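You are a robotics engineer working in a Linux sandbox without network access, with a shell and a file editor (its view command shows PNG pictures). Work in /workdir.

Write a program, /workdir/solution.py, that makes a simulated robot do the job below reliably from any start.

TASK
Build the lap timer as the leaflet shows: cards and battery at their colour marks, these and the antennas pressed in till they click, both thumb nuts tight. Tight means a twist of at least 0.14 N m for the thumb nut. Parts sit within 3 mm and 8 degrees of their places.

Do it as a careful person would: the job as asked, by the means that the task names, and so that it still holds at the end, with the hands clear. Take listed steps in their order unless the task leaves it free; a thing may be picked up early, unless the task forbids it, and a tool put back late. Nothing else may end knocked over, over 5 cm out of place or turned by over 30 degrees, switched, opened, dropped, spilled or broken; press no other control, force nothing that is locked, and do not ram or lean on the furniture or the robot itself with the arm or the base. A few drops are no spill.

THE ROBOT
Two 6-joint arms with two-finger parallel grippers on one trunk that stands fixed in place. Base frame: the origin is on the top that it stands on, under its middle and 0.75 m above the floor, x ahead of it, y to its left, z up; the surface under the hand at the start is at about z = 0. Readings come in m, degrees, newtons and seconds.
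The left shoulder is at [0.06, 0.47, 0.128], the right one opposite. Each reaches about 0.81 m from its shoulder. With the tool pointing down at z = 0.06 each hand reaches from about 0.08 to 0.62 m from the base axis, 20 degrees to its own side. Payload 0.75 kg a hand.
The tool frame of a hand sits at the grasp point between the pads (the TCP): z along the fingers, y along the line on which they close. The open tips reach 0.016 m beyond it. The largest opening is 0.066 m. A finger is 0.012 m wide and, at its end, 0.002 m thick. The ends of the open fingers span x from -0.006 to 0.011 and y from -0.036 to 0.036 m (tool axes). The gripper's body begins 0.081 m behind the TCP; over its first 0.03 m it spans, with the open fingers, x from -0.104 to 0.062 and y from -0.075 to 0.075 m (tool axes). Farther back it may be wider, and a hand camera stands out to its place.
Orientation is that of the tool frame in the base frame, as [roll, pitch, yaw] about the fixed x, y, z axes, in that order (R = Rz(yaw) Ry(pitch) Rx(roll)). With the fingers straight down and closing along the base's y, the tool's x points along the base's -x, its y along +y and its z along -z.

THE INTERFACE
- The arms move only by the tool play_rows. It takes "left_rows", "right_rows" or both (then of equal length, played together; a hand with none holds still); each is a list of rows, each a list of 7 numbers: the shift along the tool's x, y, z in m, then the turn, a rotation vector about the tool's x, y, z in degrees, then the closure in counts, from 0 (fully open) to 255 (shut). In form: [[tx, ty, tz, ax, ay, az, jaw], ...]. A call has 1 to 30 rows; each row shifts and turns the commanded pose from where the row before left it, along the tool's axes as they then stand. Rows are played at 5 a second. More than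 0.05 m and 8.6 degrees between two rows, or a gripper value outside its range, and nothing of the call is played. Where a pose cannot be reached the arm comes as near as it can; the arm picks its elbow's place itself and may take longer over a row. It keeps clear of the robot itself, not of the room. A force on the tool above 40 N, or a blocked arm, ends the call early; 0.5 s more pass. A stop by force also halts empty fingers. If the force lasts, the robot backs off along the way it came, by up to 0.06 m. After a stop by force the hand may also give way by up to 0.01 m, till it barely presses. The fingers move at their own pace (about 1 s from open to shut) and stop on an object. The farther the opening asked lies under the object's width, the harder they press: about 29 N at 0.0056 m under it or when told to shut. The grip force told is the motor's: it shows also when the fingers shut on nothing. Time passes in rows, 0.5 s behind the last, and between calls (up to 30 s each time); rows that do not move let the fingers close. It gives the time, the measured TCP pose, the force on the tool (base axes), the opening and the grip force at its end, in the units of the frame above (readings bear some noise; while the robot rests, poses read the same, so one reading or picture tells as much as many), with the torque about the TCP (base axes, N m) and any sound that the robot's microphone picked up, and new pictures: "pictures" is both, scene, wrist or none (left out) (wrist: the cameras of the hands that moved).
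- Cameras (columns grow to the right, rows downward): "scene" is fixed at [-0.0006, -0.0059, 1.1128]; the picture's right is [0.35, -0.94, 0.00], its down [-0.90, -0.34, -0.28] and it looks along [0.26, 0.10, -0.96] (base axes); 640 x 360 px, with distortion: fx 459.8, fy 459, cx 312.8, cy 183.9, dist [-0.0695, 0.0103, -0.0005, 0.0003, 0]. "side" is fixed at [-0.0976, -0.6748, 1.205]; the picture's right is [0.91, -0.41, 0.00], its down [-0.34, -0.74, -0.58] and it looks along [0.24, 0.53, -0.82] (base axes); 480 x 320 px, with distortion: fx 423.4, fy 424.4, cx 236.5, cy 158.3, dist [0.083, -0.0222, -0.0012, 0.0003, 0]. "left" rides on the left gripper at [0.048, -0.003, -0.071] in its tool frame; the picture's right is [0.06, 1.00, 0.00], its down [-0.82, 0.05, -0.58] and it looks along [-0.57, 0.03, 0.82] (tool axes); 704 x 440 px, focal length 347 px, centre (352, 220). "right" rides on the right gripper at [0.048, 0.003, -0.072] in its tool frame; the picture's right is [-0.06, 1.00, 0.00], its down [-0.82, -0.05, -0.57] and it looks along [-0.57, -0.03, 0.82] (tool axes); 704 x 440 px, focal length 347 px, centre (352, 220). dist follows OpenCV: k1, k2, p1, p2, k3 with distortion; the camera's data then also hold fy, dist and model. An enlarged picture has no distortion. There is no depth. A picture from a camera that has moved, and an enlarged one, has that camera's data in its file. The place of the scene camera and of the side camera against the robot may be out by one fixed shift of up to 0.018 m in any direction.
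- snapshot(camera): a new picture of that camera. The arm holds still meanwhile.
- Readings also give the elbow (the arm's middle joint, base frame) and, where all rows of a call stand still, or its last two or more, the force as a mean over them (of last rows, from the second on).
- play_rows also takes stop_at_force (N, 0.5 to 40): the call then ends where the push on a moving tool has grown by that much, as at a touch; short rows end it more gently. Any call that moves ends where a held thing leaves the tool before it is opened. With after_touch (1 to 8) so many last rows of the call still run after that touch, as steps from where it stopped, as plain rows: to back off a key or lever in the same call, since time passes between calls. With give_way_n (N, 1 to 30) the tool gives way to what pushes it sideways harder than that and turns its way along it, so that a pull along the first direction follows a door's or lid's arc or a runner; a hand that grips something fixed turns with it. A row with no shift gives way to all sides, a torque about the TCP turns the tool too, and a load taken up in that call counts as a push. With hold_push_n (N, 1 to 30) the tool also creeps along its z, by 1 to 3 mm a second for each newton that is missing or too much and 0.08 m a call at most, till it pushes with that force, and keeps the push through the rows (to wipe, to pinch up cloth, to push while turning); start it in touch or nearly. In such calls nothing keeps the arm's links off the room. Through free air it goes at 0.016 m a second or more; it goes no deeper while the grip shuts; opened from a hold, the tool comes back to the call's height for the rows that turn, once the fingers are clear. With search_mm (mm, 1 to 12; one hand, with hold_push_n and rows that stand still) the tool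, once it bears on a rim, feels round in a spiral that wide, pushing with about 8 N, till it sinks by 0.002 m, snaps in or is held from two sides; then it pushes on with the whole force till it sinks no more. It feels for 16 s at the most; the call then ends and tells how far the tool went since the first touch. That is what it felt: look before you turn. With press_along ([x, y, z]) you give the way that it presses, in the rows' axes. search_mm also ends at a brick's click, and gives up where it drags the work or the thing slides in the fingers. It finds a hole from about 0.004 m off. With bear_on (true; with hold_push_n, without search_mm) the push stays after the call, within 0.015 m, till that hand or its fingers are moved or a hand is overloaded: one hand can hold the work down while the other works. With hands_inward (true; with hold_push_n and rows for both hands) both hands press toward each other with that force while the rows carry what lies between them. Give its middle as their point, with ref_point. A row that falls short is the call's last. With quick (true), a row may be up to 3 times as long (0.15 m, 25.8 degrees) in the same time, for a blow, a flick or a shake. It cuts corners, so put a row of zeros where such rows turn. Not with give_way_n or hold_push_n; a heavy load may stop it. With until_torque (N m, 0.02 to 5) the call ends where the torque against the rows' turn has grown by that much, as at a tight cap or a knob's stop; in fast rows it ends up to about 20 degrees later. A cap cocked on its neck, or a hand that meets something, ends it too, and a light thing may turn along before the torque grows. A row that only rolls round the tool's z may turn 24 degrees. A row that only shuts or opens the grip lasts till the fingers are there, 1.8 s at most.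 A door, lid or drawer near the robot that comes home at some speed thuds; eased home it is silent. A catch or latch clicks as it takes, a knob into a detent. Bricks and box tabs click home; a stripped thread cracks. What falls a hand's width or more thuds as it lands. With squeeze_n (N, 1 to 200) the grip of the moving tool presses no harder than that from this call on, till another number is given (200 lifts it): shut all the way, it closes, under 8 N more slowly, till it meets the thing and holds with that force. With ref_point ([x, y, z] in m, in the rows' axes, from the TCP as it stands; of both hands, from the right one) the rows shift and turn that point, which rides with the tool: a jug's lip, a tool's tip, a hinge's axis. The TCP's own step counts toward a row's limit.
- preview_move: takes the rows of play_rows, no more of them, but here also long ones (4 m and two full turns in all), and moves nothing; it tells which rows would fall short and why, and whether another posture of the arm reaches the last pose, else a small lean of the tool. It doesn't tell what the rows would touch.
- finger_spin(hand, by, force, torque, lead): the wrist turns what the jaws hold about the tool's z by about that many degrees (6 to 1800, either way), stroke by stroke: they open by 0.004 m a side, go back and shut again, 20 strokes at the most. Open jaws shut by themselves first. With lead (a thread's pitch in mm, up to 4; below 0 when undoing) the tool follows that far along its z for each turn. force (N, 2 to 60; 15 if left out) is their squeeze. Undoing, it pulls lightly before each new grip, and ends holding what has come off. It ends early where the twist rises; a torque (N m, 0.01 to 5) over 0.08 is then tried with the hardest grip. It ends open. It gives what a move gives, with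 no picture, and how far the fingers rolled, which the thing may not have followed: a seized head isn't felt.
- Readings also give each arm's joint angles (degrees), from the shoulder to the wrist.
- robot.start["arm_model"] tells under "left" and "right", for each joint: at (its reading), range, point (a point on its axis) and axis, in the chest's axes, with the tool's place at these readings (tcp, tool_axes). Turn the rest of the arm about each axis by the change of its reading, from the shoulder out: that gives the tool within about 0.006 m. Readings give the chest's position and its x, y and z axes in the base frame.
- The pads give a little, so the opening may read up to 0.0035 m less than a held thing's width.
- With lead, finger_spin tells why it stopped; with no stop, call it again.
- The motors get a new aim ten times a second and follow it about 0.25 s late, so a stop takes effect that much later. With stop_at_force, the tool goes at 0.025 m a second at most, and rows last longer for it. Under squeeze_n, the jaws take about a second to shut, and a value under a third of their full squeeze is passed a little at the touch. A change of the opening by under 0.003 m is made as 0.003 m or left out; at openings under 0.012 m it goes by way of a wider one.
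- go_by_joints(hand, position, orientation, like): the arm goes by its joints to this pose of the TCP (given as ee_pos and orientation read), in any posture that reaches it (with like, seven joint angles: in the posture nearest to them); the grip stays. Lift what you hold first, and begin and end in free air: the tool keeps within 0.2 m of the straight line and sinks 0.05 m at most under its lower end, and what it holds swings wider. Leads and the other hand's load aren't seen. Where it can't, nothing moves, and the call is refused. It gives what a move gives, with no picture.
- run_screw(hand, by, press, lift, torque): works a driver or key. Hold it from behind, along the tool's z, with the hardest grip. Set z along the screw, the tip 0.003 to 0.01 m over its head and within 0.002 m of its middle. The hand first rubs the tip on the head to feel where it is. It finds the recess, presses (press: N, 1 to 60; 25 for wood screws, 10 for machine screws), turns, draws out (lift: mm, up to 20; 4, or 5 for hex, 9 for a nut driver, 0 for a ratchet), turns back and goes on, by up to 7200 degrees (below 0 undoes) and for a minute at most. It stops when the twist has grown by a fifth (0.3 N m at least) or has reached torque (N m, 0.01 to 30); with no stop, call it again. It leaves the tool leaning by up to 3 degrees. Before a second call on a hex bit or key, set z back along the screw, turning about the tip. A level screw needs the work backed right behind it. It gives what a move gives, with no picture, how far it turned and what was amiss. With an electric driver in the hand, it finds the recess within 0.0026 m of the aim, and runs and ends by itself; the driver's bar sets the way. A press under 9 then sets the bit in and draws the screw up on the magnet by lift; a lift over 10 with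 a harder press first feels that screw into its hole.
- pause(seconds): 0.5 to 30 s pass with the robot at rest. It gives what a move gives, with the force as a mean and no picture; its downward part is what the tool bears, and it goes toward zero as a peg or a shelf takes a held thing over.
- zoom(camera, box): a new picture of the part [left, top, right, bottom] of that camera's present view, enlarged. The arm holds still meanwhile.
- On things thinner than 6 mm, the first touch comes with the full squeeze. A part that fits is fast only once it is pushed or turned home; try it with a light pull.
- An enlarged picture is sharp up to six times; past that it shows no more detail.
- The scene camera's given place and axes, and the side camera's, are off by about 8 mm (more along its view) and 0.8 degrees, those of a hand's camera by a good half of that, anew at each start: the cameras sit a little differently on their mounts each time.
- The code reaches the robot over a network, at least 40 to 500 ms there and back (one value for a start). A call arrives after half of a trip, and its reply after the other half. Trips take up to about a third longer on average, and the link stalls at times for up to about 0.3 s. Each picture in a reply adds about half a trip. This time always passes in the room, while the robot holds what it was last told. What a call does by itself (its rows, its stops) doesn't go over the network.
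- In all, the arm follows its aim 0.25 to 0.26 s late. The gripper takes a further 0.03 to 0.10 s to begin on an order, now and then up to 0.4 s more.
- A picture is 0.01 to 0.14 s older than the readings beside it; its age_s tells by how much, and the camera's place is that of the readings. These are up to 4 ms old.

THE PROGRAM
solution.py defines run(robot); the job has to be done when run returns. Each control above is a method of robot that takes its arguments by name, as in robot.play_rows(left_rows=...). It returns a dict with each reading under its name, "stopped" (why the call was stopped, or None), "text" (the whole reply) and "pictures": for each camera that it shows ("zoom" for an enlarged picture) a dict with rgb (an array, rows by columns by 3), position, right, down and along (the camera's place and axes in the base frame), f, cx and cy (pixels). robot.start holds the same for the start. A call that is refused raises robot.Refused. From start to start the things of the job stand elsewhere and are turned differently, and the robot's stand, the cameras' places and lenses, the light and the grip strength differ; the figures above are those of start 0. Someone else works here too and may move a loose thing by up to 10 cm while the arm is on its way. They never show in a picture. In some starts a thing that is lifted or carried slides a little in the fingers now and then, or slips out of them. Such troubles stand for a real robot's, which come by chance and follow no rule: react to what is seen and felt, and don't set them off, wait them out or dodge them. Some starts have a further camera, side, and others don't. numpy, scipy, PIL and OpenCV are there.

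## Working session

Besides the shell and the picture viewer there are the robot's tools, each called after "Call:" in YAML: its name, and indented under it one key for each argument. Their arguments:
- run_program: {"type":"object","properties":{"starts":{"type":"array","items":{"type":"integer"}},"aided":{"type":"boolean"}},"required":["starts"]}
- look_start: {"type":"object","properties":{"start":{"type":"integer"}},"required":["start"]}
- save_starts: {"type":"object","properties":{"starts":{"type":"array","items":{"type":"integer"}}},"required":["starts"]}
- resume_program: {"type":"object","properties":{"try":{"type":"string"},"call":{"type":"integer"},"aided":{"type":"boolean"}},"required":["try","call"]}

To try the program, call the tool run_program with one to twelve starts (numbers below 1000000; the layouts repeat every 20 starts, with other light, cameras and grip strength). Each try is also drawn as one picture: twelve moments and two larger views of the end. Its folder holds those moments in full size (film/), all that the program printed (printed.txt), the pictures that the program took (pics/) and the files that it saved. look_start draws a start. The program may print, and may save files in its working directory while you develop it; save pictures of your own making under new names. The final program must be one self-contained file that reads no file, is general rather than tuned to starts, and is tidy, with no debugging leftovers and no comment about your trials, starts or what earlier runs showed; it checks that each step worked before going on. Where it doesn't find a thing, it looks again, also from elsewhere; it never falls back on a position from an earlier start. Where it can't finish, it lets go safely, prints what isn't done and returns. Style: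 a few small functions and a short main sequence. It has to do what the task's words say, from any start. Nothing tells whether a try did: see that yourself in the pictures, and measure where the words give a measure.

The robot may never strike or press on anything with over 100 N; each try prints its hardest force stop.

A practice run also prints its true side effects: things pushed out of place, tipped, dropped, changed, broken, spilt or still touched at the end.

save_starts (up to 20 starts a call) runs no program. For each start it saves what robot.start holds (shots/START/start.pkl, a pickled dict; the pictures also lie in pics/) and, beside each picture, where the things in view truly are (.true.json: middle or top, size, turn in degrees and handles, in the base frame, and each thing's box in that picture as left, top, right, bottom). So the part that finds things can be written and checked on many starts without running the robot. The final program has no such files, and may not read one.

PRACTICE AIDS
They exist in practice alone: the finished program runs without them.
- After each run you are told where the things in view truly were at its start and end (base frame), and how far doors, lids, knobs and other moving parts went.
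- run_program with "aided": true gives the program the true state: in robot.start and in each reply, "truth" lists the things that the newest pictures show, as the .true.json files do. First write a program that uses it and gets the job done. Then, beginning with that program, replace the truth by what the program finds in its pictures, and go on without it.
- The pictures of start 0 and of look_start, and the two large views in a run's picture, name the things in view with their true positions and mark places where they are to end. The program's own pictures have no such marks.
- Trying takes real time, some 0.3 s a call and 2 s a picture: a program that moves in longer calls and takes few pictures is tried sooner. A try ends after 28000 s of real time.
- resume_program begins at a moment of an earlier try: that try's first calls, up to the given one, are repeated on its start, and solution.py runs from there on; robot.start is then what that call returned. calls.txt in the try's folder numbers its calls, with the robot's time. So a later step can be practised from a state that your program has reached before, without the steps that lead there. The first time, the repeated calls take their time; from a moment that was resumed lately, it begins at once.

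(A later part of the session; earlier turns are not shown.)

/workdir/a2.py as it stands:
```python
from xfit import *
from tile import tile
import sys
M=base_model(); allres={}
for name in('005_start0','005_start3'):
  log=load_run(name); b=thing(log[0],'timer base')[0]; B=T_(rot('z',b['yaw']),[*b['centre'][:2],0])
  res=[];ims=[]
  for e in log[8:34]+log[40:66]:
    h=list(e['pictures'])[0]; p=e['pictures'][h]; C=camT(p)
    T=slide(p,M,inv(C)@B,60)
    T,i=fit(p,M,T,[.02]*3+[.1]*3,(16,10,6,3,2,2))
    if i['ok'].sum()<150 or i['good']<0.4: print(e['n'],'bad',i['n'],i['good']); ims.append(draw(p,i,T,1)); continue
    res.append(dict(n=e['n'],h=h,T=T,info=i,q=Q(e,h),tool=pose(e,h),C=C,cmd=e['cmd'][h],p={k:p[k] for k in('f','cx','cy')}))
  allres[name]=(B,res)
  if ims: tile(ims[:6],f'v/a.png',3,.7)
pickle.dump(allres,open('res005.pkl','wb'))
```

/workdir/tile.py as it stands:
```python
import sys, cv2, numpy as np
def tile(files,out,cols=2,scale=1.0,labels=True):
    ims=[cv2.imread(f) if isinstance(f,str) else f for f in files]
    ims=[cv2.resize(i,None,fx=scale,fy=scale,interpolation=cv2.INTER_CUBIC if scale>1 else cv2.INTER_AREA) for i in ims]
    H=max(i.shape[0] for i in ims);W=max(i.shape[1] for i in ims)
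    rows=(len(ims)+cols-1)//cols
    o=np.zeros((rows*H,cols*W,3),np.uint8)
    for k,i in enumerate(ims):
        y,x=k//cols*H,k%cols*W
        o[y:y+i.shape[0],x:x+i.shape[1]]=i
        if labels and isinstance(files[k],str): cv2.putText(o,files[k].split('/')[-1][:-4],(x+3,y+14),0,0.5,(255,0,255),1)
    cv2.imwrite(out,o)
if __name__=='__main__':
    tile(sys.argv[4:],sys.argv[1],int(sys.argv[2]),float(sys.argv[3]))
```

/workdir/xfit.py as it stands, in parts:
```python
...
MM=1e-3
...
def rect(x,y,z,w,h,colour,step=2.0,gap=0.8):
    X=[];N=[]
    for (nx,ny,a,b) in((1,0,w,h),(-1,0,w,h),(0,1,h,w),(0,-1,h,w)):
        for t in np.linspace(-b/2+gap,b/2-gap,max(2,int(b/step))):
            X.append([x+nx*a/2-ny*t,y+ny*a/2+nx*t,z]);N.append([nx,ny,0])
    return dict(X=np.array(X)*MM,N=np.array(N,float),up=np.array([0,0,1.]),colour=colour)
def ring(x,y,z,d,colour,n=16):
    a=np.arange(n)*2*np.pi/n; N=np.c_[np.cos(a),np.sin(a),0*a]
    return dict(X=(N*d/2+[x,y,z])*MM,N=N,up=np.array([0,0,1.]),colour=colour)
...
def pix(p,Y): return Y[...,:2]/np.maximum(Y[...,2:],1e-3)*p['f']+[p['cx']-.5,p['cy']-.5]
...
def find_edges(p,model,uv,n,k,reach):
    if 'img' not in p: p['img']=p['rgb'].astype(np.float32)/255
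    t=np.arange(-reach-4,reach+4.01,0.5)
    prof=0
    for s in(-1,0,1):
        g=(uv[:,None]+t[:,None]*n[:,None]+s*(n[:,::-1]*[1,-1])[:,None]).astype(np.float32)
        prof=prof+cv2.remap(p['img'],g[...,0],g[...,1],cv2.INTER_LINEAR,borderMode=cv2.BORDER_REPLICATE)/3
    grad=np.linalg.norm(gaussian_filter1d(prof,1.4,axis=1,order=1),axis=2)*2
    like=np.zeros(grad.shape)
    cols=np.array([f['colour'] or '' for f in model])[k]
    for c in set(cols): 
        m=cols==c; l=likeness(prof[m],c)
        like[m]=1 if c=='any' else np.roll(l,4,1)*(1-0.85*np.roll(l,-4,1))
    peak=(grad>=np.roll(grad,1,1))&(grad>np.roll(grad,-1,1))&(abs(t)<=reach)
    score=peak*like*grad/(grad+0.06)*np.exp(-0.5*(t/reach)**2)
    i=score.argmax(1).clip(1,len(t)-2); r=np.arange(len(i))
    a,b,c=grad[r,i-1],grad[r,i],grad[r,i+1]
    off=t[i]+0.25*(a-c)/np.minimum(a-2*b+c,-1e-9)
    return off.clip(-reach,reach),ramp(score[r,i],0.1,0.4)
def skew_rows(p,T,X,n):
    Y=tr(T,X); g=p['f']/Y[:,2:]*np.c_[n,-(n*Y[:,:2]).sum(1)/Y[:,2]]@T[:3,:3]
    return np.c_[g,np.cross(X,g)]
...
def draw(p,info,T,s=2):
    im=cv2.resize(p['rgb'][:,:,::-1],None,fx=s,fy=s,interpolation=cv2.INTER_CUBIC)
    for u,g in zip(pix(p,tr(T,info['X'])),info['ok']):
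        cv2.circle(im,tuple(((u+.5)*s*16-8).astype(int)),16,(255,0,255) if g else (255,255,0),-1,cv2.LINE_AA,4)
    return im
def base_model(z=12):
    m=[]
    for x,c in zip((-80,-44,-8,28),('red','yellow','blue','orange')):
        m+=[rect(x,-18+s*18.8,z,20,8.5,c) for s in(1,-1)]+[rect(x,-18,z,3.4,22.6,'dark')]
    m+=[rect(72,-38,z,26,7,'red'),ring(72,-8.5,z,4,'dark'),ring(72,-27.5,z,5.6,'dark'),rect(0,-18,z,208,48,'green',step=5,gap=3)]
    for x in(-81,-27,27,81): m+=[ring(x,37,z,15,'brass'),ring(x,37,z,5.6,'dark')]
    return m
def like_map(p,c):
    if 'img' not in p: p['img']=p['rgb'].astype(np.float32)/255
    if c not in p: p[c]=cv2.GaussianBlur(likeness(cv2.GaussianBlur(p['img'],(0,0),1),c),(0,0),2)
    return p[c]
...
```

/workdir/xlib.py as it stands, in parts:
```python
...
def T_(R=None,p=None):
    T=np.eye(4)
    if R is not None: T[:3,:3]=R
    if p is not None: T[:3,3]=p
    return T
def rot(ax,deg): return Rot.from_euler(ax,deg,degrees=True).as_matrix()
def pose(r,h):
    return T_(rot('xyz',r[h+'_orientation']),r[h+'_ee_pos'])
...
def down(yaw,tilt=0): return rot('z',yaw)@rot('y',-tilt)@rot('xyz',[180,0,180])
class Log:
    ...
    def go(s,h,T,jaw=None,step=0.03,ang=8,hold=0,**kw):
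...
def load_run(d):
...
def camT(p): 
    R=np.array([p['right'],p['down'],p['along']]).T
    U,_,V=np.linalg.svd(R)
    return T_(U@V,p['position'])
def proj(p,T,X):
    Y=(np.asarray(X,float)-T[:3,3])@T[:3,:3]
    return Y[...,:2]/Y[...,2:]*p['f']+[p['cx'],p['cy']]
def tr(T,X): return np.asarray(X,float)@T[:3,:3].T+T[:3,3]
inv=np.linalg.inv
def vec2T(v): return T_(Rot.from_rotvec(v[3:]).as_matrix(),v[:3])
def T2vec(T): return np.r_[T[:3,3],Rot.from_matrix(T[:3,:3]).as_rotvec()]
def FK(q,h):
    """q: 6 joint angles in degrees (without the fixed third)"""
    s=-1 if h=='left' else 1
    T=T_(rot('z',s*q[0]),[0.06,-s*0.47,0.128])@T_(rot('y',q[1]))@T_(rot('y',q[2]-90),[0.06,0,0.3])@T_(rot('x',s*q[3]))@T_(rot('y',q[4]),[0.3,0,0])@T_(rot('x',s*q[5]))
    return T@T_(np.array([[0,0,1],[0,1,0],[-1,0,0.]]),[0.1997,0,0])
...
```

```bash
cd /workdir; cat > a4.py <<'E'
from xfit import *
A=pickle.load(open('res005.pkl','rb')); M=base_model()
obs=[r for B,res in A.values() for r in res]
# joint bundle adjustment, poses marginalised; groups share corrections
grp={}
for j,f in enumerate(M):
    grp[j]=('mark' if j<12 and j%3<2 else 'slot' if j<12 else ['bmark','h1','h2','pcb'][j-12] if j<16 else 'ring' if j%2==0 else 'sock')
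names=[]
for g in dict.fromkeys(grp.values()):
    for a in ('x','y','z','w','h','bias','sx','sy'): names.append((g,a))
N=len(names);H=np.zeros((N,N));b=np.zeros(N)
for r in obs:
    i=r['info']; m=(i['w']>.3)&(abs(i['e'])<1.5); X=i['X'][m];k=i['k'][m];e=i['e'][m]
    Jp=skew_rows(r['p'],r['T'],X,i['nrm'][m]); J=np.zeros((len(e),N))
    for j,f in enumerate(M):
        s=k==j; c=f['X'].mean(0); ext=abs(f['X']-c).max(0); d=X[s]-c; g=Jp[s,:3]*1e-3; o=names.index((grp[j],'x'))
        J[s,o:o+8]=np.c_[g,g[:,0]*d[:,0]/ext[0]/2,g[:,1]*d[:,1]/ext[1]/2,np.ones(s.sum()),g[:,0]*c[0]*10,g[:,1]*np.sign(c[1]+0.018)*(grp[j]=='mark')]
    Pj=np.linalg.lstsq(Jp,np.c_[J,e],rcond=None)[0]; Rz=np.c_[J,e]-Jp@Pj
    H+=Rz[:,:-1].T@Rz[:,:-1]; b+=Rz[:,:-1].T@Rz[:,-1]
pr=np.array([1e6 if (g=='mark' and a in('x','y','z','sx')) or (a=='sx' and g in('bmark','h1','h2','pcb')) else 1e-1 for g,a in names])
x=np.linalg.solve(H+np.diag(pr),b)
for o in range(0,N,8): print(names[o][0],dict(zip(('x','y','z','w','h','bias','sx','sy'),x[o:o+8].round(2).tolist())))
E
python3 a4.py
```

```text
mark {'x': -0.0, 'y': -0.0, 'z': 0.0, 'w': -0.26, 'h': -0.21, 'bias': 0.46, 'sx': -0.0, 'sy': 0.04}
slot {'x': 0.0, 'y': -0.06, 'z': 0.11, 'w': 0.06, 'h': 0.36, 'bias': -0.37, 'sx': -0.02, 'sy': 0.0}
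bmark {'x': 0.02, 'y': 0.13, 'z': -0.08, 'w': 0.05, 'h': 0.57, 'bias': 0.29, 'sx': 0.0, 'sy': 0.0}
h1 {'x': -0.0, 'y': 0.03, 'z': 0.06, 'w': -0.45, 'h': -0.27, 'bias': -0.32, 'sx': -0.0, 'sy': 0.0}
h2 {'x': 0.0, 'y': 0.02, 'z': 0.04, 'w': -0.0, 'h': 0.05, 'bias': -0.51, 'sx': 0.0, 'sy': 0.0}
pcb {'x': -0.0, 'y': -0.04, 'z': -0.5, 'w': -0.06, 'h': -0.02, 'bias': 0.01, 'sx': -0.0, 'sy': 0.0}
ring {'x': 0.02, 'y': 0.88, 'z': -1.41, 'w': -0.76, 'h': -0.71, 'bias': 0.52, 'sx': -0.03, 'sy': 0.0}
sock {'x': 0.02, 'y': 0.85, 'z': -1.11, 'w': 0.21, 'h': 0.42, 'bias': -0.58, 'sx': -0.03, 'sy': 0.0}
```

```bash
cd /workdir; python3 - <<'E'
s=open('xfit.py').read()
a=s.index('def base_model'); b=s.index('def like_map')
s=s[:a]+'''def base_model(z=13.3):
    m=[]
    for x,c in zip((-80,-44,-8,28),('red','yellow','blue','orange')):
        m+=[rect(x,-18+s*18.8,z,20,8.4,c) for s in(1,-1)]+[rect(x,-18,z,3.4,23,'dark')]
    m+=[rect(72,-38,z,26,7.6,'red'),ring(72,-8.5,z,3.8,'dark'),ring(72,-27.5,z,5.6,'dark'),rect(0,-18,z-0.4,208,48,'green',step=5,gap=3)]
    for x in(-81,-27,27,81): m+=[ring(x,38,12,14.4,'brass'),ring(x,38,12.2,5.8,'dark')]
    return m
'''+s[b:]
s=s.replace("""    a,b,c=grad[r,i-1],grad[r,i],grad[r,i+1]
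    off=t[i]+0.25*(a-c)/np.minimum(a-2*b+c,-1e-9)
""","""    lin=np.linalg.norm(gaussian_filter1d(prof**GAMMA,1.4,axis=1,order=1),axis=2)
    j=(i[:,None]+np.arange(-2,3)).clip(1,len(t)-2); j=j[r,lin[r[:,None],j].argmax(1)]
    a,b,c=lin[r,j-1],lin[r,j],lin[r,j+1]
    off=t[j]+(0.25*(a-c)/np.minimum(a-2*b+c,-1e-9)).clip(-.4,.4)
""").replace("MM=1e-3","MM=1e-3\nGAMMA=float(os.environ.get('GAMMA',2.2))")
open('xfit.py','w').write(s)
E
for g in 1 3 2.2; do GAMMA=$g python3 a2.py; python3 a4.py; done
cat > a5.py <<'E'
from xfit import *
from scipy.optimize import least_squares
A=pickle.load(open('res005.pkl','rb'))
def grav(q,h):
    a=np.radians(q); 
    T=FK(q,h); 
    def U(q):
        s=-1 if h=='left' else 1
        e=(rot('y',q[1])@[0.06,0,0.3])[2]; T=FK(q,h); w=tr(T,[0,0,-0.1997])[2]; c=tr(T,[0,0,-0.12])[2]
        return 9.8*(0.8*e*0.6+1.0*(e+0.128+w)/2+0.9*c)
    return np.array([-(U(q+d*.01)-U(q))/np.radians(.01) for d in np.eye(6)])
for name,(B,res) in A.items():
  for h in('left','right'):
    R=[r for r in res if r['h']==h]
    for r in R:
        r['q']=least_squares(lambda q:T2vec(inv(FK(q,h))@r['tool'])*[5,5,5,1,1,1],r['q']).x
        r['qc']=least_squares(lambda q:T2vec(inv(FK(q,h))@r['cmd'])*[5,5,5,1,1,1],r['q']).x
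        r['g']=grav(r['q'],h)
    X=vec2T(np.mean([T2vec(inv(r['tool'])@r['C']) for r in R],0))
    def f(x,mode):
        o=[]
        for r in R:
            dq=x[:6]+('g' in mode)*x[18:24]*r['g']+('b' in mode)*x[24:30]*np.sign(r['qc']-r['q'])
            Cw=vec2T(x[30:36]*('s' in mode)*[1e-3,1e-3,1e-3,.01745,.01745,.01745])@FK(r['q']+dq,h)@X@vec2T(x[6:12]*[1e-3,1e-3,1e-3,.01745,.01745,.01745])
            Bp=inv(Cw)@B@vec2T(x[12:18]*[1e-3,1e-3,1e-3,.01745,.01745,.01745])
            o.append(T2vec(inv(r['T'])@Bp)*[1e3,1e3,1e3,57.3*3,57.3*3,57.3*3])
        return np.r_[np.concatenate(o),x[:12]/10,x[12:18]/[.4,.4,1,.01,.01,.4],x[18:]/10]
    for mode in('','g','gb','gbs'):
        s=least_squares(f,np.zeros(36),args=(mode,)); e=s.fun[:6*len(R)].reshape(-1,6)/[1,1,1,3,3,3]
        print(name,h,mode,'rms',e.std(0).round(2),'dq',s.x[:6].round(1),'X',s.x[6:12].round(1),'B',s.x[[12,13,14,17]].round(1),'g',s.x[18:24].round(2),'b',s.x[24:30].round(2),s.x[30:].round(1))
E
python3 a5.py
```

```text
14 bad 620 0.17096774193548386
mark {'x': -0.0, 'y': -0.0, 'z': 0.0, 'w': -0.28, 'h': -0.1, 'bias': 0.47, 'sx': 0.0, 'sy': 0.05}
slot {'x': 0.0, 'y': -0.05, 'z': 0.13, 'w': 0.18, 'h': 0.11, 'bias': -0.48, 'sx': 0.0, 'sy': 0.0}
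bmark {'x': 0.05, 'y': 0.1, 'z': -0.25, 'w': 0.3, 'h': 0.46, 'bias': 0.1, 'sx': 0.0, 'sy': 0.0}
h1 {'x': 0.01, 'y': 0.02, 'z': 0.15, 'w': 0.16, 'h': 0.27, 'bias': -0.67, 'sx': 0.0, 'sy': 0.0}
h2 {'x': 0.0, 'y': 0.02, 'z': 0.06, 'w': 0.01, 'h': 0.07, 'bias': -0.57, 'sx': 0.0, 'sy': 0.0}
pcb {'x': -0.03, 'y': -0.01, 'z': -0.37, 'w': -0.13, 'h': -0.17, 'bias': 0.22, 'sx': -0.0, 'sy': 0.0}
ring {'x': -0.01, 'y': 0.02, 'z': -0.4, 'w': -0.12, 'h': -0.08, 'bias': 0.51, 'sx': 0.0, 'sy': 0.0}
sock {'x': -0.0, 'y': 0.02, 'z': -0.32, 'w': 0.14, 'h': 0.27, 'bias': -0.62, 'sx': 0.01, 'sy': 0.0}
14 bad 620 0.2
mark {'x': -0.0, 'y': -0.0, 'z': 0.0, 'w': -0.38, 'h': -0.17, 'bias': 0.13, 'sx': -0.0, 'sy': 0.06}
slot {'x': 0.0, 'y': -0.02, 'z': 0.15, 'w': 0.25, 'h': 0.15, 'bias': -0.35, 'sx': 0.02, 'sy': 0.0}
bmark {'x': 0.01, 'y': -0.04, 'z': -0.01, 'w': -0.15, 'h': 0.18, 'bias': 0.03, 'sx': 0.0, 'sy': 0.0}
h1 {'x': 0.04, 'y': 0.03, 'z': 0.16, 'w': 0.35, 'h': 0.45, 'bias': -0.6, 'sx': 0.0, 'sy': 0.0}
h2 {'x': 0.02, 'y': 0.02, 'z': 0.15, 'w': 0.34, 'h': 0.44, 'bias': -0.62, 'sx': 0.0, 'sy': 0.0}
pcb {'x': -0.0, 'y': 0.02, 'z': -0.27, 'w': 0.08, 'h': 0.01, 'bias': 0.3, 'sx': -0.0, 'sy': 0.0}
ring {'x': 0.03, 'y': 0.07, 'z': -0.34, 'w': 0.19, 'h': 0.2, 'bias': 0.48, 'sx': 0.04, 'sy': 0.0}
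sock {'x': 0.02, 'y': 0.05, 'z': -0.29, 'w': 0.3, 'h': 0.44, 'bias': -0.36, 'sx': 0.05, 'sy': 0.0}
14 bad 620 0.18387096774193548
mark {'x': -0.0, 'y': -0.0, 'z': 0.0, 'w': -0.37, 'h': -0.18, 'bias': 0.28, 'sx': -0.0, 'sy': 0.05}
slot {'x': 0.0, 'y': -0.03, 'z': 0.14, 'w': 0.26, 'h': 0.16, 'bias': -0.42, 'sx': 0.01, 'sy': 0.0}
bmark {'x': 0.02, 'y': 0.02, 'z': -0.04, 'w': 0.0, 'h': 0.25, 'bias': 0.08, 'sx': 0.0, 'sy': 0.0}
h1 {'x': 0.03, 'y': 0.03, 'z': 0.16, 'w': 0.32, 'h': 0.42, 'bias': -0.64, 'sx': 0.0, 'sy': 0.0}
h2 {'x': 0.02, 'y': 0.02, 'z': 0.11, 'w': 0.31, 'h': 0.37, 'bias': -0.64, 'sx': 0.0, 'sy': 0.0}
pcb {'x': -0.0, 'y': 0.0, 'z': -0.31, 'w': -0.01, 'h': -0.08, 'bias': 0.28, 'sx': -0.0, 'sy': 0.0}
ring {'x': 0.01, 'y': 0.06, 'z': -0.4, 'w': 0.12, 'h': 0.13, 'bias': 0.48, 'sx': 0.03, 'sy': 0.0}
sock {'x': 0.02, 'y': 0.04, 'z': -0.34, 'w': 0.25, 'h': 0.38, 'bias': -0.44, 'sx': 0.04, 'sy': 0.0}
005_start0 left  rms [0.33 0.42 0.46 0.09 0.09 0.08] dq [-0.9 -0.4  0.6  2.7 -0.8 -1.2] X [ 1.4  5.   1.5 -0.2  0.2  0.1] B [0.7 0.4 1.7 0. ] g [0. 0. 0. 0. 0. 0.] b [0. 0. 0. 0. 0. 0.] [0. 0. 0. 0. 0. 0.]
005_start0 left g rms [0.32 0.36 0.3  0.13 0.09 0.07] dq [-0.9 -1.   1.   2.7 -0.8 -1.2] X [ 1.4  4.3  2.8 -0.1  0.2  0.1] B [0.2 0.2 1.3 0. ] g [-0.    0.04 -0.04  0.58  0.27  0.  ] b [0. 0. 0. 0. 0. 0.] [0. 0. 0. 0. 0. 0.]
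005_start0 left gb rms [0.3  0.36 0.3  0.13 0.09 0.07] dq [-0.9 -1.1  1.1  2.7 -0.8 -1.2] X [ 1.4  4.2  2.9 -0.1  0.2  0.1] B [0.2 0.1 1.2 0. ] g [-0.    0.04 -0.06  0.58  0.3   0.  ] b [ 0.01 -0.01 -0.   -0.   -0.    0.03] [0. 0. 0. 0. 0. 0.]
005_start0 left gbs rms [0.19 0.16 0.23 0.08 0.08 0.06] dq [-0.8 -0.1  0.2  2.8 -0.5 -1.2] X [ 1.5  6.3  0.3 -0.1  0.2  0.1] B [ 0. -0.  0.  0.] g [-0.    0.   -0.02  0.03 -0.04  0.  ] b [ 0.   -0.   -0.   -0.    0.    0.01] [ 0.3  1.9 -4.1 -0.2 -0.2  0.1]
005_start0 right  rms [0.4  0.49 0.6  0.13 0.12 0.08] dq [-0.6  0.5 -0.   0.5  0.6  2.3] X [ 1.  -1.5  7.3 -0.1 -0.8  1.2] B [ 0.2 -0.1  1.  -0. ] g [0. 0. 0. 0. 0. 0.] b [0. 0. 0. 0. 0. 0.] [0. 0. 0. 0. 0. 0.]
005_start0 right g rms [0.34 0.5  0.5  0.13 0.14 0.07] dq [-0.6  0.6  0.2  0.5  0.6  2.3] X [ 1.  -1.8  7.6 -0.1 -0.8  1.2] B [-0.   0.   0.7 -0. ] g [ 0.   -0.01 -0.08  0.06  0.45  0.  ] b [0. 0. 0. 0. 0. 0.] [0. 0. 0. 0. 0. 0.]
005_start0 right gb rms [0.35 0.49 0.49 0.13 0.14 0.07] dq [-0.6  0.6  0.2  0.5  0.6  2.3] X [ 1.  -1.8  7.6 -0.1 -0.8  1.2] B [-0.   0.   0.7  0. ] g [-0.   -0.01 -0.06  0.04  0.43  0.  ] b [ 0.   -0.01 -0.01 -0.02 -0.02 -0.02] [0. 0. 0. 0. 0. 0.]
005_start0 right gbs rms [0.22 0.21 0.24 0.09 0.08 0.04] dq [-0.9  0.9 -0.   0.8  0.8  2.4] X [ 0.9 -0.4  5.8  0.  -0.9  1.4] B [-0. -0.  0. -0.] g [ 0.   -0.01 -0.01 -0.   -0.08 -0.  ] b [ 0.    0.    0.    0.02  0.   -0.01] [ 0.3 -0.7 -4.1  0.2 -0.8  0.6]
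005_start3 left  rms [0.72 0.36 0.53 0.22 0.12 0.09] dq [ 1.4  0.3  0.5 -1.8 -2.4 -0.6] X [-1.1 -1.2 13.8 -0.  -0.7  1.4] B [ 0.5 -0.3  1.1 -0.9] g [0. 0. 0. 0. 0. 0.] b [0. 0. 0. 0. 0. 0.] [0. 0. 0. 0. 0. 0.]
005_start3 left g rms [0.54 0.45 0.61 0.2  0.09 0.09] dq [ 1.4 -0.2 -1.2 -1.9 -2.5 -0.6] X [-1.1 -1.3 14.  -0.  -0.7  1.3] B [ 0.3 -0.1  0.9 -0.9] g [-0.    0.06  0.45  0.21 -0.11  0.  ] b [0. 0. 0. 0. 0. 0.] [0. 0. 0. 0. 0. 0.]
005_start3 left gb rms [0.47 0.45 0.61 0.19 0.1  0.1 ] dq [ 1.5 -0.2 -1.3 -1.9 -2.4 -0.6] X [-1.1 -1.5 14.1 -0.  -0.7  1.3] B [ 0.3 -0.1  1.  -0.9] g [ 0.    0.06  0.46  0.17 -0.    0.  ] b [ 0.03  0.02  0.02 -0.02  0.06 -0.03] [0. 0. 0. 0. 0. 0.]
005_start3 left gbs rms [0.15 0.16 0.16 0.16 0.09 0.05] dq [ 1.2  0.5 -0.3 -1.5 -2.1 -0.7] X [-0.7 -0.  11.9 -0.  -0.7  1.1] B [-0.   0.   0.1 -0. ] g [-0.   -0.    0.06 -0.29 -0.29  0.  ] b [ 0.01  0.   -0.   -0.03 -0.   -0.01] [-0.3 -1.  -8.   0.3 -0.5  0.7]
005_start3 right  rms [0.29 0.39 0.4  0.15 0.08 0.07] dq [-0.4  0.2  0.2 -0.1  1.  -0.2] X [ 0.9 -3.5  4.3 -0.1  0.5 -0.8] B [-0.  -0.4  1.1 -0.4] g [0. 0. 0. 0. 0. 0.] b [0. 0. 0. 0. 0. 0.] [0. 0. 0. 0. 0. 0.]
005_start3 right g rms [0.27 0.26 0.2  0.13 0.09 0.06] dq [-0.4  0.5 -0.4 -0.1  1.  -0.3] X [ 0.8 -3.9  4.6 -0.1  0.5 -0.8] B [-0.  -0.   0.5 -0.4] g [ 0.   -0.02  0.1   0.18  0.53  0.  ] b [0. 0. 0. 0. 0. 0.] [0. 0. 0. 0. 0. 0.]
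005_start3 right gb rms [0.27 0.26 0.19 0.12 0.09 0.06] dq [-0.4  0.5 -0.5 -0.1  1.  -0.3] X [ 0.8 -3.9  4.6 -0.1  0.5 -0.8] B [-0.  -0.   0.5 -0.4] g [-0.   -0.02  0.12  0.18  0.53 -0.  ] b [-0.    0.    0.01 -0.06  0.   -0.04] [0. 0. 0. 0. 0. 0.]
005_start3 right gbs rms [0.18 0.16 0.13 0.12 0.07 0.05] dq [-0.5  0.7 -0.4 -0.   1.2 -0.2] X [ 0.8 -2.7  2.9 -0.1  0.5 -0.7] B [-0.  0.  0. -0.] g [ 0.   -0.02  0.07  0.13  0.21  0.  ] b [-0.01  0.    0.   -0.02 -0.   -0.03] [ 0.3 -1.1 -2.5  0.2 -0.3  0.6]
```

```bash
cd /workdir
cat > a6.py <<'E'
from xfit import *
from tile import tile
log=load_run('005_start0');log2=load_run('005_start3')
g=lambda e:(255*(list(e['pictures'].values())[0]['rgb'][:,:,::-1]/255)**0.6).astype(np.uint8)
tile([g(log[3]),g(log[5]),g(log[6]),g(log[35]),g(log2[3]),g(log2[38])],'v/a.png',3,0.95)
E
python3 a6.py
cat > solution.py <<'E'
import sys; sys.path.insert(0,'/workdir')
from xlib import *
def run(robot):
    L=Log(robot)
    L.go('right',T_(down(0),[0.25,-0.25,0.25]))
    L.go('left',T_(down(0),[0.25,0.25,0.25]))
    # the left hand looks at the right one, which points at it
    for roll in (0,90,180):
        L.go('right',T_(down(90,75)@rot('z',roll-90),[0.25,-0.04,0.2]))
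        L.go('left',T_(down(-90,0),[0.25,0.07,0.27]),hold=2,pictures='both')
    L.go('right',T_(down(90,75),[0.25,-0.04,0.2]))
    L.go('right',T_(down(90,90),[0.25,0.0,0.15]))
    L.go('left',T_(down(0),[0.25,0.42,0.25]),hold=2)
    r=L.go('right',T_(down(90,90),[0.25,0.0,0.15]),pictures='scene',hold=2)
    p=r['pictures']['scene']; u=proj(p,camT(p),[0.25,-0.08,0.15])
    L.zoom(camera='scene',box=[u[0]-80,u[1]-60,u[0]+80,u[1]+60])
    L.go('right',T_(down(90,90)@rot('z',90),[0.25,0.0,0.15]),hold=2)
    L.zoom(camera='scene',box=[u[0]-80,u[1]-60,u[0]+80,u[1]+60])
    L.go('right',T_(down(90,90)@rot('z',0),[0.25,0.0,0.15]),hold=6,jaw=200)
    L.zoom(camera='scene',box=[u[0]-80,u[1]-60,u[0]+80,u[1]+60])
    L.go('right',T_(down(90,90)@rot('z',0),[0.25,0.0,0.15]),hold=6,jaw=0)
    L.zoom(camera='right',box=[100,80,340,230])
E
```

```text
(no output)
```

Call:
run_program:
  starts: [18]

```text
start 18: the program ran to its end; ended at 40 s after 19 calls; force stops 0; side effects: none; picture: runs/006_start18/film.png
truly, at the start (base frame, m): timer base middle [0.327, -0.066, 0.031], turned -94.0 degrees; timer cover middle [0.27, 0.223, 0.02], turned 102.0 degrees; receiver card middle [0.152, 0.162, 0.025], turned 179.0 degrees; receiver card middle [0.154, 0.238, 0.025], turned 179.0 degrees; receiver card middle [0.152, 0.125, 0.026], turned 179.0 degrees; receiver card middle [0.153, 0.2, 0.025], turned 179.0 degrees; timer battery middle [0.042, -0.08, 0.011], turned -105.0 degrees; thumb nut middle [0.231, -0.166, 0.007], turned -92.0 degrees; thumb nut middle [0.118, -0.261, 0.007], turned 143.0 degrees; antenna middle [0.271, -0.276, 0.043], turned 174.0 degrees; antenna middle [0.266, -0.324, 0.043], turned 174.0 degrees; antenna middle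 [0.26, -0.372, 0.043], turned 174.0 degrees; antenna middle [0.255, -0.419, 0.043], turned 174.0 degrees; antenna holder middle [0.263, -0.348, 0.007], turned -96.0 degrees; cracked boom middle [0.168, 0.591, 0.024], turned -82.0 degrees; boom middle [0.192, 0.801, 0.024], turned -120.0 degrees
truly, at the end (base frame, m): timer base middle [0.327, -0.066, 0.031], turned -94.0 degrees; timer cover middle [0.27, 0.223, 0.02], turned 102.0 degrees; receiver card middle [0.152, 0.162, 0.025], turned 179.0 degrees; receiver card middle [0.154, 0.238, 0.025], turned 179.0 degrees; receiver card middle [0.152, 0.125, 0.026], turned 179.0 degrees; receiver card middle [0.153, 0.2, 0.025], turned 179.0 degrees; timer battery middle [0.042, -0.08, 0.011], turned -105.0 degrees; thumb nut middle [0.231, -0.166, 0.007], turned -92.0 degrees; thumb nut middle [0.118, -0.261, 0.007], turned 143.0 degrees; antenna middle [0.271, -0.276, 0.043], turned 174.0 degrees; antenna middle [0.266, -0.324, 0.043], turned 174.0 degrees; antenna middle [0.26, -0.372, 0.043], turned 174.0 degrees; antenna middle [0.255, -0.419, 0.043], turned 174.0 degrees; leaflet middle [0.508, -0.035, 0.133], turned -89.0 degrees; cracked boom middle [0.168, 0.591, 0.024], turned -82.0 degrees; antenna holder middle [0.263, -0.348, 0.007], turned -96.0 degrees
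```

View /workdir/v/a.png

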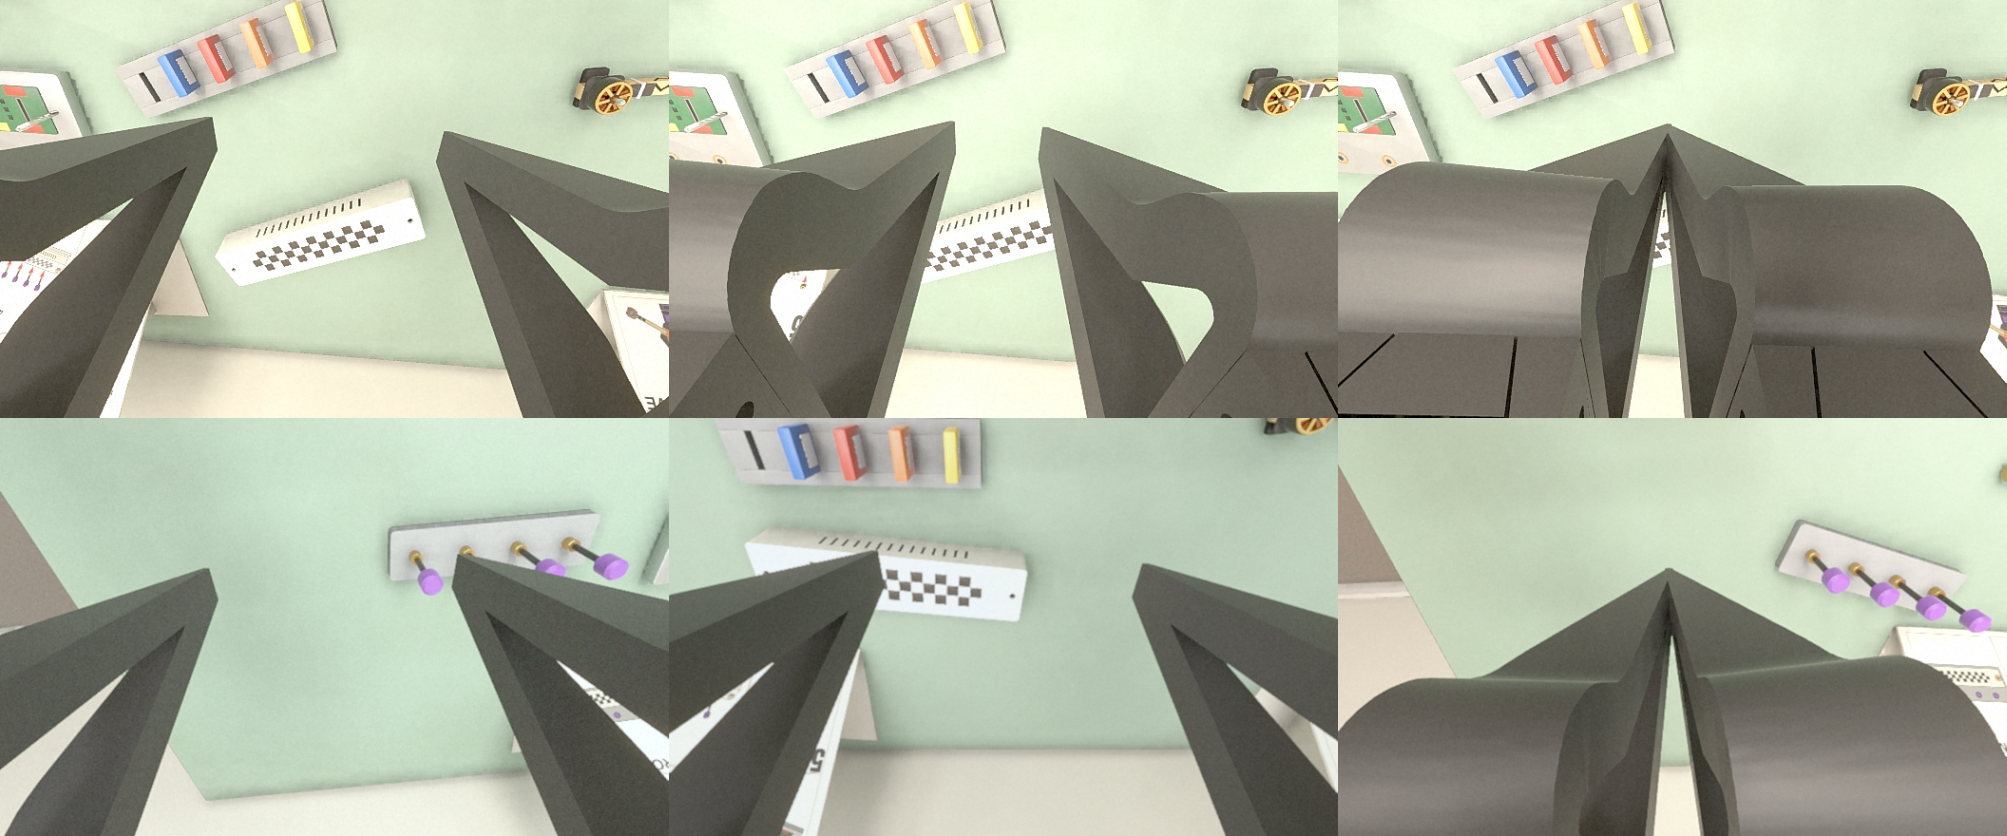

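```bash
cd /workdir; cat > a6.py <<'E'
from xfit import *
from tile import tile
log=load_run('006')
g=lambda p:(255*(p['rgb'][:,:,::-1]/255)**0.6).astype(np.uint8)
ims=[g(e['pictures']['left']) for e in log[1:] if 'left' in e['pictures']]+[g(e['pictures']['zoom']) for e in log if 'zoom' in e['pictures']]
print(len(ims))
tile(ims[:6],'v/a.png',3,0.95)
E
python3 a6.py
```

```text
7
```

View /workdir/v/a.png

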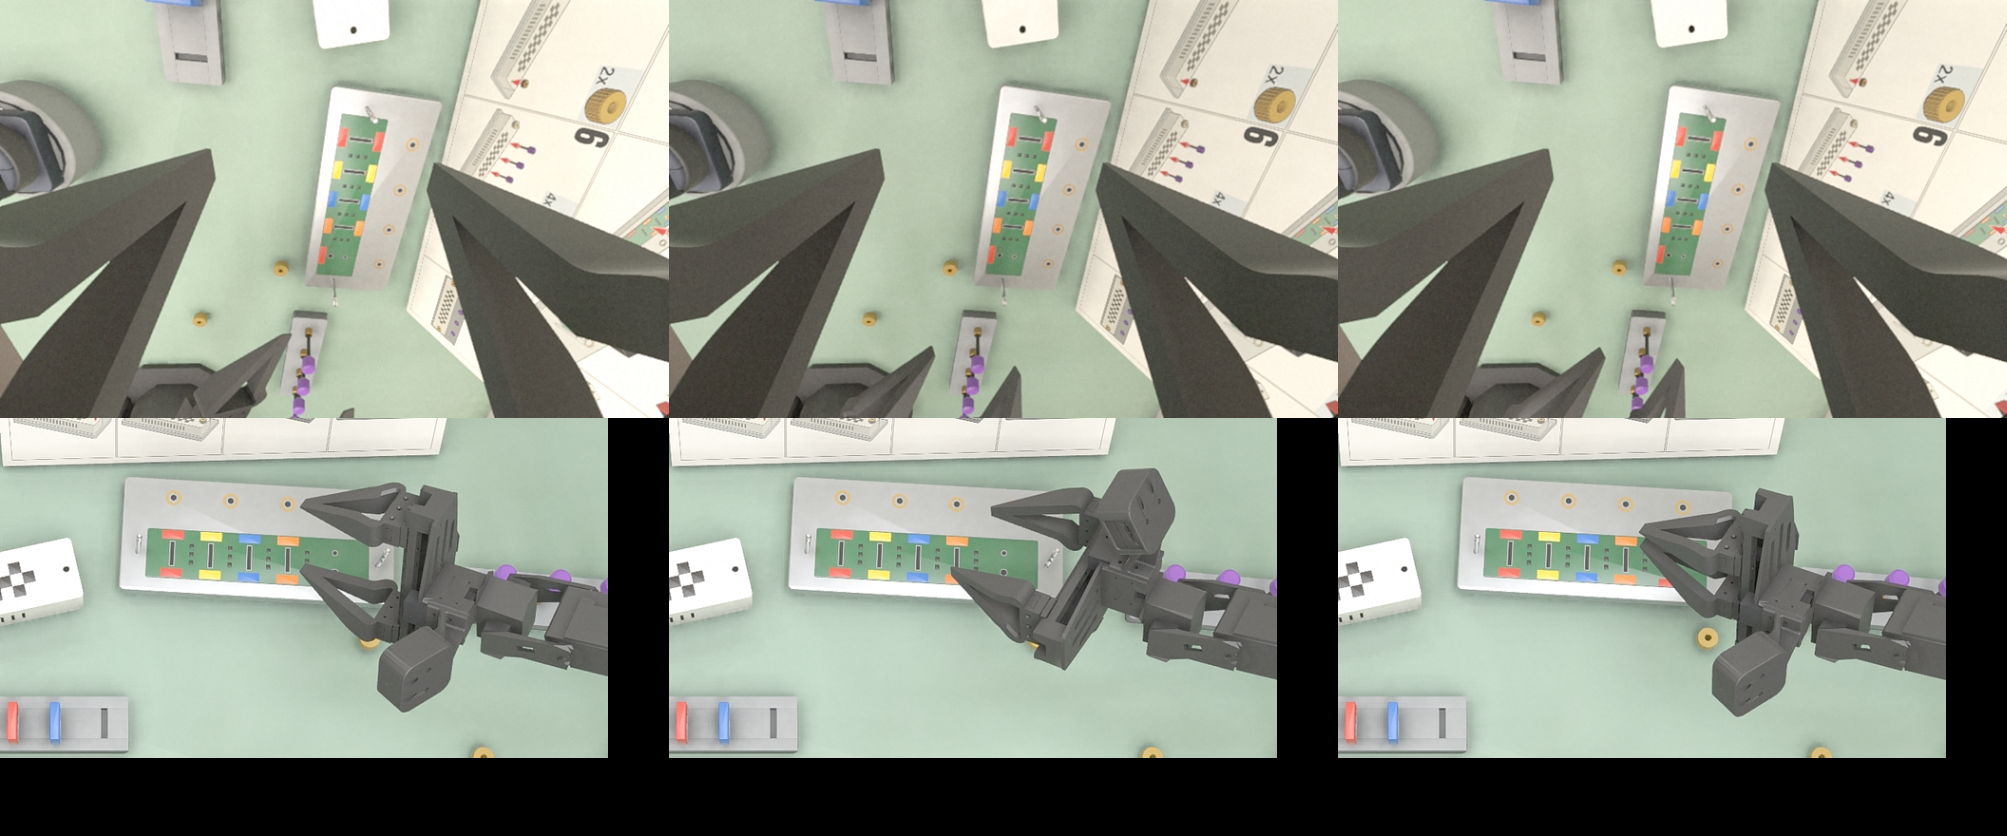

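```bash
cd /workdir; cat >> xfit.py <<'E'
def wire(a,b,out,colour,n=14):
    a,b=np.array(a,float),np.array(b,float); t=(b-a)/np.linalg.norm(b-a)
    eye=np.array([48,0,-71.])-(a+b)/2; up=eye-t*(eye@t); up/=np.linalg.norm(up)
    N=np.cross(t,up); N*=np.sign(N@out)
    return dict(X=np.linspace(a,b,n+2)[1:-1]*MM,N=np.tile(N,(n,1)),up=up,colour=colour)
E
cat > a7.py <<'E'
from xfit import *
from scipy.optimize import least_squares
from tile import tile
D=[1e-3]*3+[.01745]*3
cal={('005_start0','left'):[1.5,6.3,0.3,-0.1,0.2,0.1],('005_start0','right'):[0.9,-0.4,5.8,0,-0.9,1.4],('005_start3','left'):[-0.7,0,11.9,0,-0.7,1.1],('005_start3','right'):[0.8,-2.7,2.9,-0.1,0.5,-0.7]}
obs=[];X0=[]
for c,((name,h),v) in enumerate(cal.items()):
    log=load_run(name); es=log[3:6] if h=='left' else log[35:38]
    X0.append(vec2T(np.mean([T2vec(inv(pose(e,h))@camT(e['pictures'][h])) for e in log[1:] if h in e['pictures']],0))@vec2T(np.array(v)*D))
    obs+=[(c,e['pictures'][h],e[h+'_gripper_width']*500) for e in es]
def fingers(g,w):
    m=[]
    for s in(1,-1):
        P=lambda x,y,z:[x,s*(w+y),z]
        A=P(g[0],g[1],16);B=P(g[2],g[3],g[4]); Dd=P(g[5],g[6],-30); A2=P(g[7],g[8],15); E=P(g[9],g[10],-12)
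        m+=[wire(A,B,[0,-s,0],'dark',6),wire(B,Dd,[0,-s,0],'dark',30),wire(A2,E,[1,0,0],'dark',20)]
    return m
g=np.array([8.6,0,-1,0,16,-11,0,8.8,2,15,22.]); cams=np.zeros((4,6))
Xof=lambda c,v: vec2T(v*D)@X0[c]
# first move the cameras on the tips
for it,reach in enumerate((30,30,20,12,8,5,3,2,2)):
    goals=[]
    for c,p,w in obs:
        M=fingers(g,w); T=inv(Xof(c,cams[c]))
        X=np.vstack([f['X'] for f in M]); k=np.concatenate([np.full(len(f['X']),j) for j,f in enumerate(M)])
        N=np.vstack([f['N'] for f in M]); tg=np.vstack([np.cross(f['up'],f['N']) for f in M]); uv=pix(p,tr(T,X))
        n=(pix(p,tr(T,X+1e-4*tg))-uv)[:,::-1]*[1,-1]; n*=np.sign(((pix(p,tr(T,X+1e-4*N))-uv)*n).sum(1))[:,None]; n/=np.linalg.norm(n,axis=1)[:,None]
        off,wt=find_edges(p,M,uv,n,k,reach); wt*=(uv>3).all(1)&(uv<[700,436]).all(1); goals.append((uv+off[:,None]*n,n,wt))
    def f(x):
        o=[]
        for (c,p,w),(goal,n,wt) in zip(obs,goals):
            X=np.vstack([f['X'] for f in fingers(x[:11],w)])
            o.append(wt*((goal-pix(p,tr(inv(Xof(c,x[11+6*c:17+6*c])),X)))*n).sum(1))
        return np.r_[np.concatenate(o),(x[11:].reshape(4,6)/[.3,.3,5,.1,.1,2]).ravel(),(x[:11]-g)*0.05]
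    s=least_squares(f,np.r_[g,cams.ravel()],loss='soft_l1',f_scale=max(.5,reach/4)); g=s.x[:11]; cams=s.x[11:].reshape(4,6)
    print(reach,g.round(2),np.median(abs(s.fun)).round(2))
print(cams.round(2))
ims=[]
for c,p,w in obs[:2]+obs[6:8]:
    T=inv(Xof(c,cams[c])); X=np.vstack([f['X'] for f in fingers(g,w)]); ims.append(draw(p,dict(X=X,ok=np.ones(len(X),bool)),T,1))
tile(ims,'v/a.png',2,1)
for c in range(4): print(Xof(c,cams[c])[:3,3])
E
python3 a7.py
```

```text
30 [ -0.39  -0.14  -1.47  -0.25  15.89 -17.27   3.85   8.98   0.73  13.53  12.49] 0.26
30 [-33.9   -3.37  -1.51  -0.13  18.54 -19.28   4.81   8.84   3.51  14.22  15.3 ] 0.2
20 [-91.75   0.62  -3.81   0.48   4.13 -16.46   4.07   7.38   0.13  12.77  12.07] 0.16
12 [-88.02 -14.74 -12.03   2.86 -13.46 -17.87   4.45   8.2    1.73  13.62  13.73] 0.12
8 [-86.53 -16.28 -13.15   3.12 -15.62 -18.44   4.61   8.56   2.19  13.9   14.27] 0.12
5 [-86.33 -16.45 -12.84   3.05 -14.63 -18.43   4.62   8.55   2.19  13.9   14.17] 0.11
3 [-86.32 -16.46 -12.85   3.06 -14.55 -18.41   4.61   8.54   2.25  13.9   14.21] 0.11
2 [-86.42 -16.36 -13.     3.1  -14.92 -18.42   4.61   8.53   2.32  13.9   14.24] 0.11
2 [-86.25 -16.51 -12.84   3.06 -14.51 -18.43   4.62   8.53   2.33  13.9   14.26] 0.11
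[[-0.06  0.02 -0.34 -0.02 -0.   -0.21]
 [-0.06  0.01  0.38  0.03  0.01 -1.71]
 [ 0.16 -0.17  0.79 -0.07 -0.02 -0.8 ]
 [ 0.01 -0.1  -0.89  0.05  0.01  1.44]]
[ 0.0427 -0.0014 -0.0746]
[ 0.0442  0.0029 -0.0656]
[ 0.0411 -0.0041 -0.0612]
[ 0.0478  0.004  -0.0683]
```

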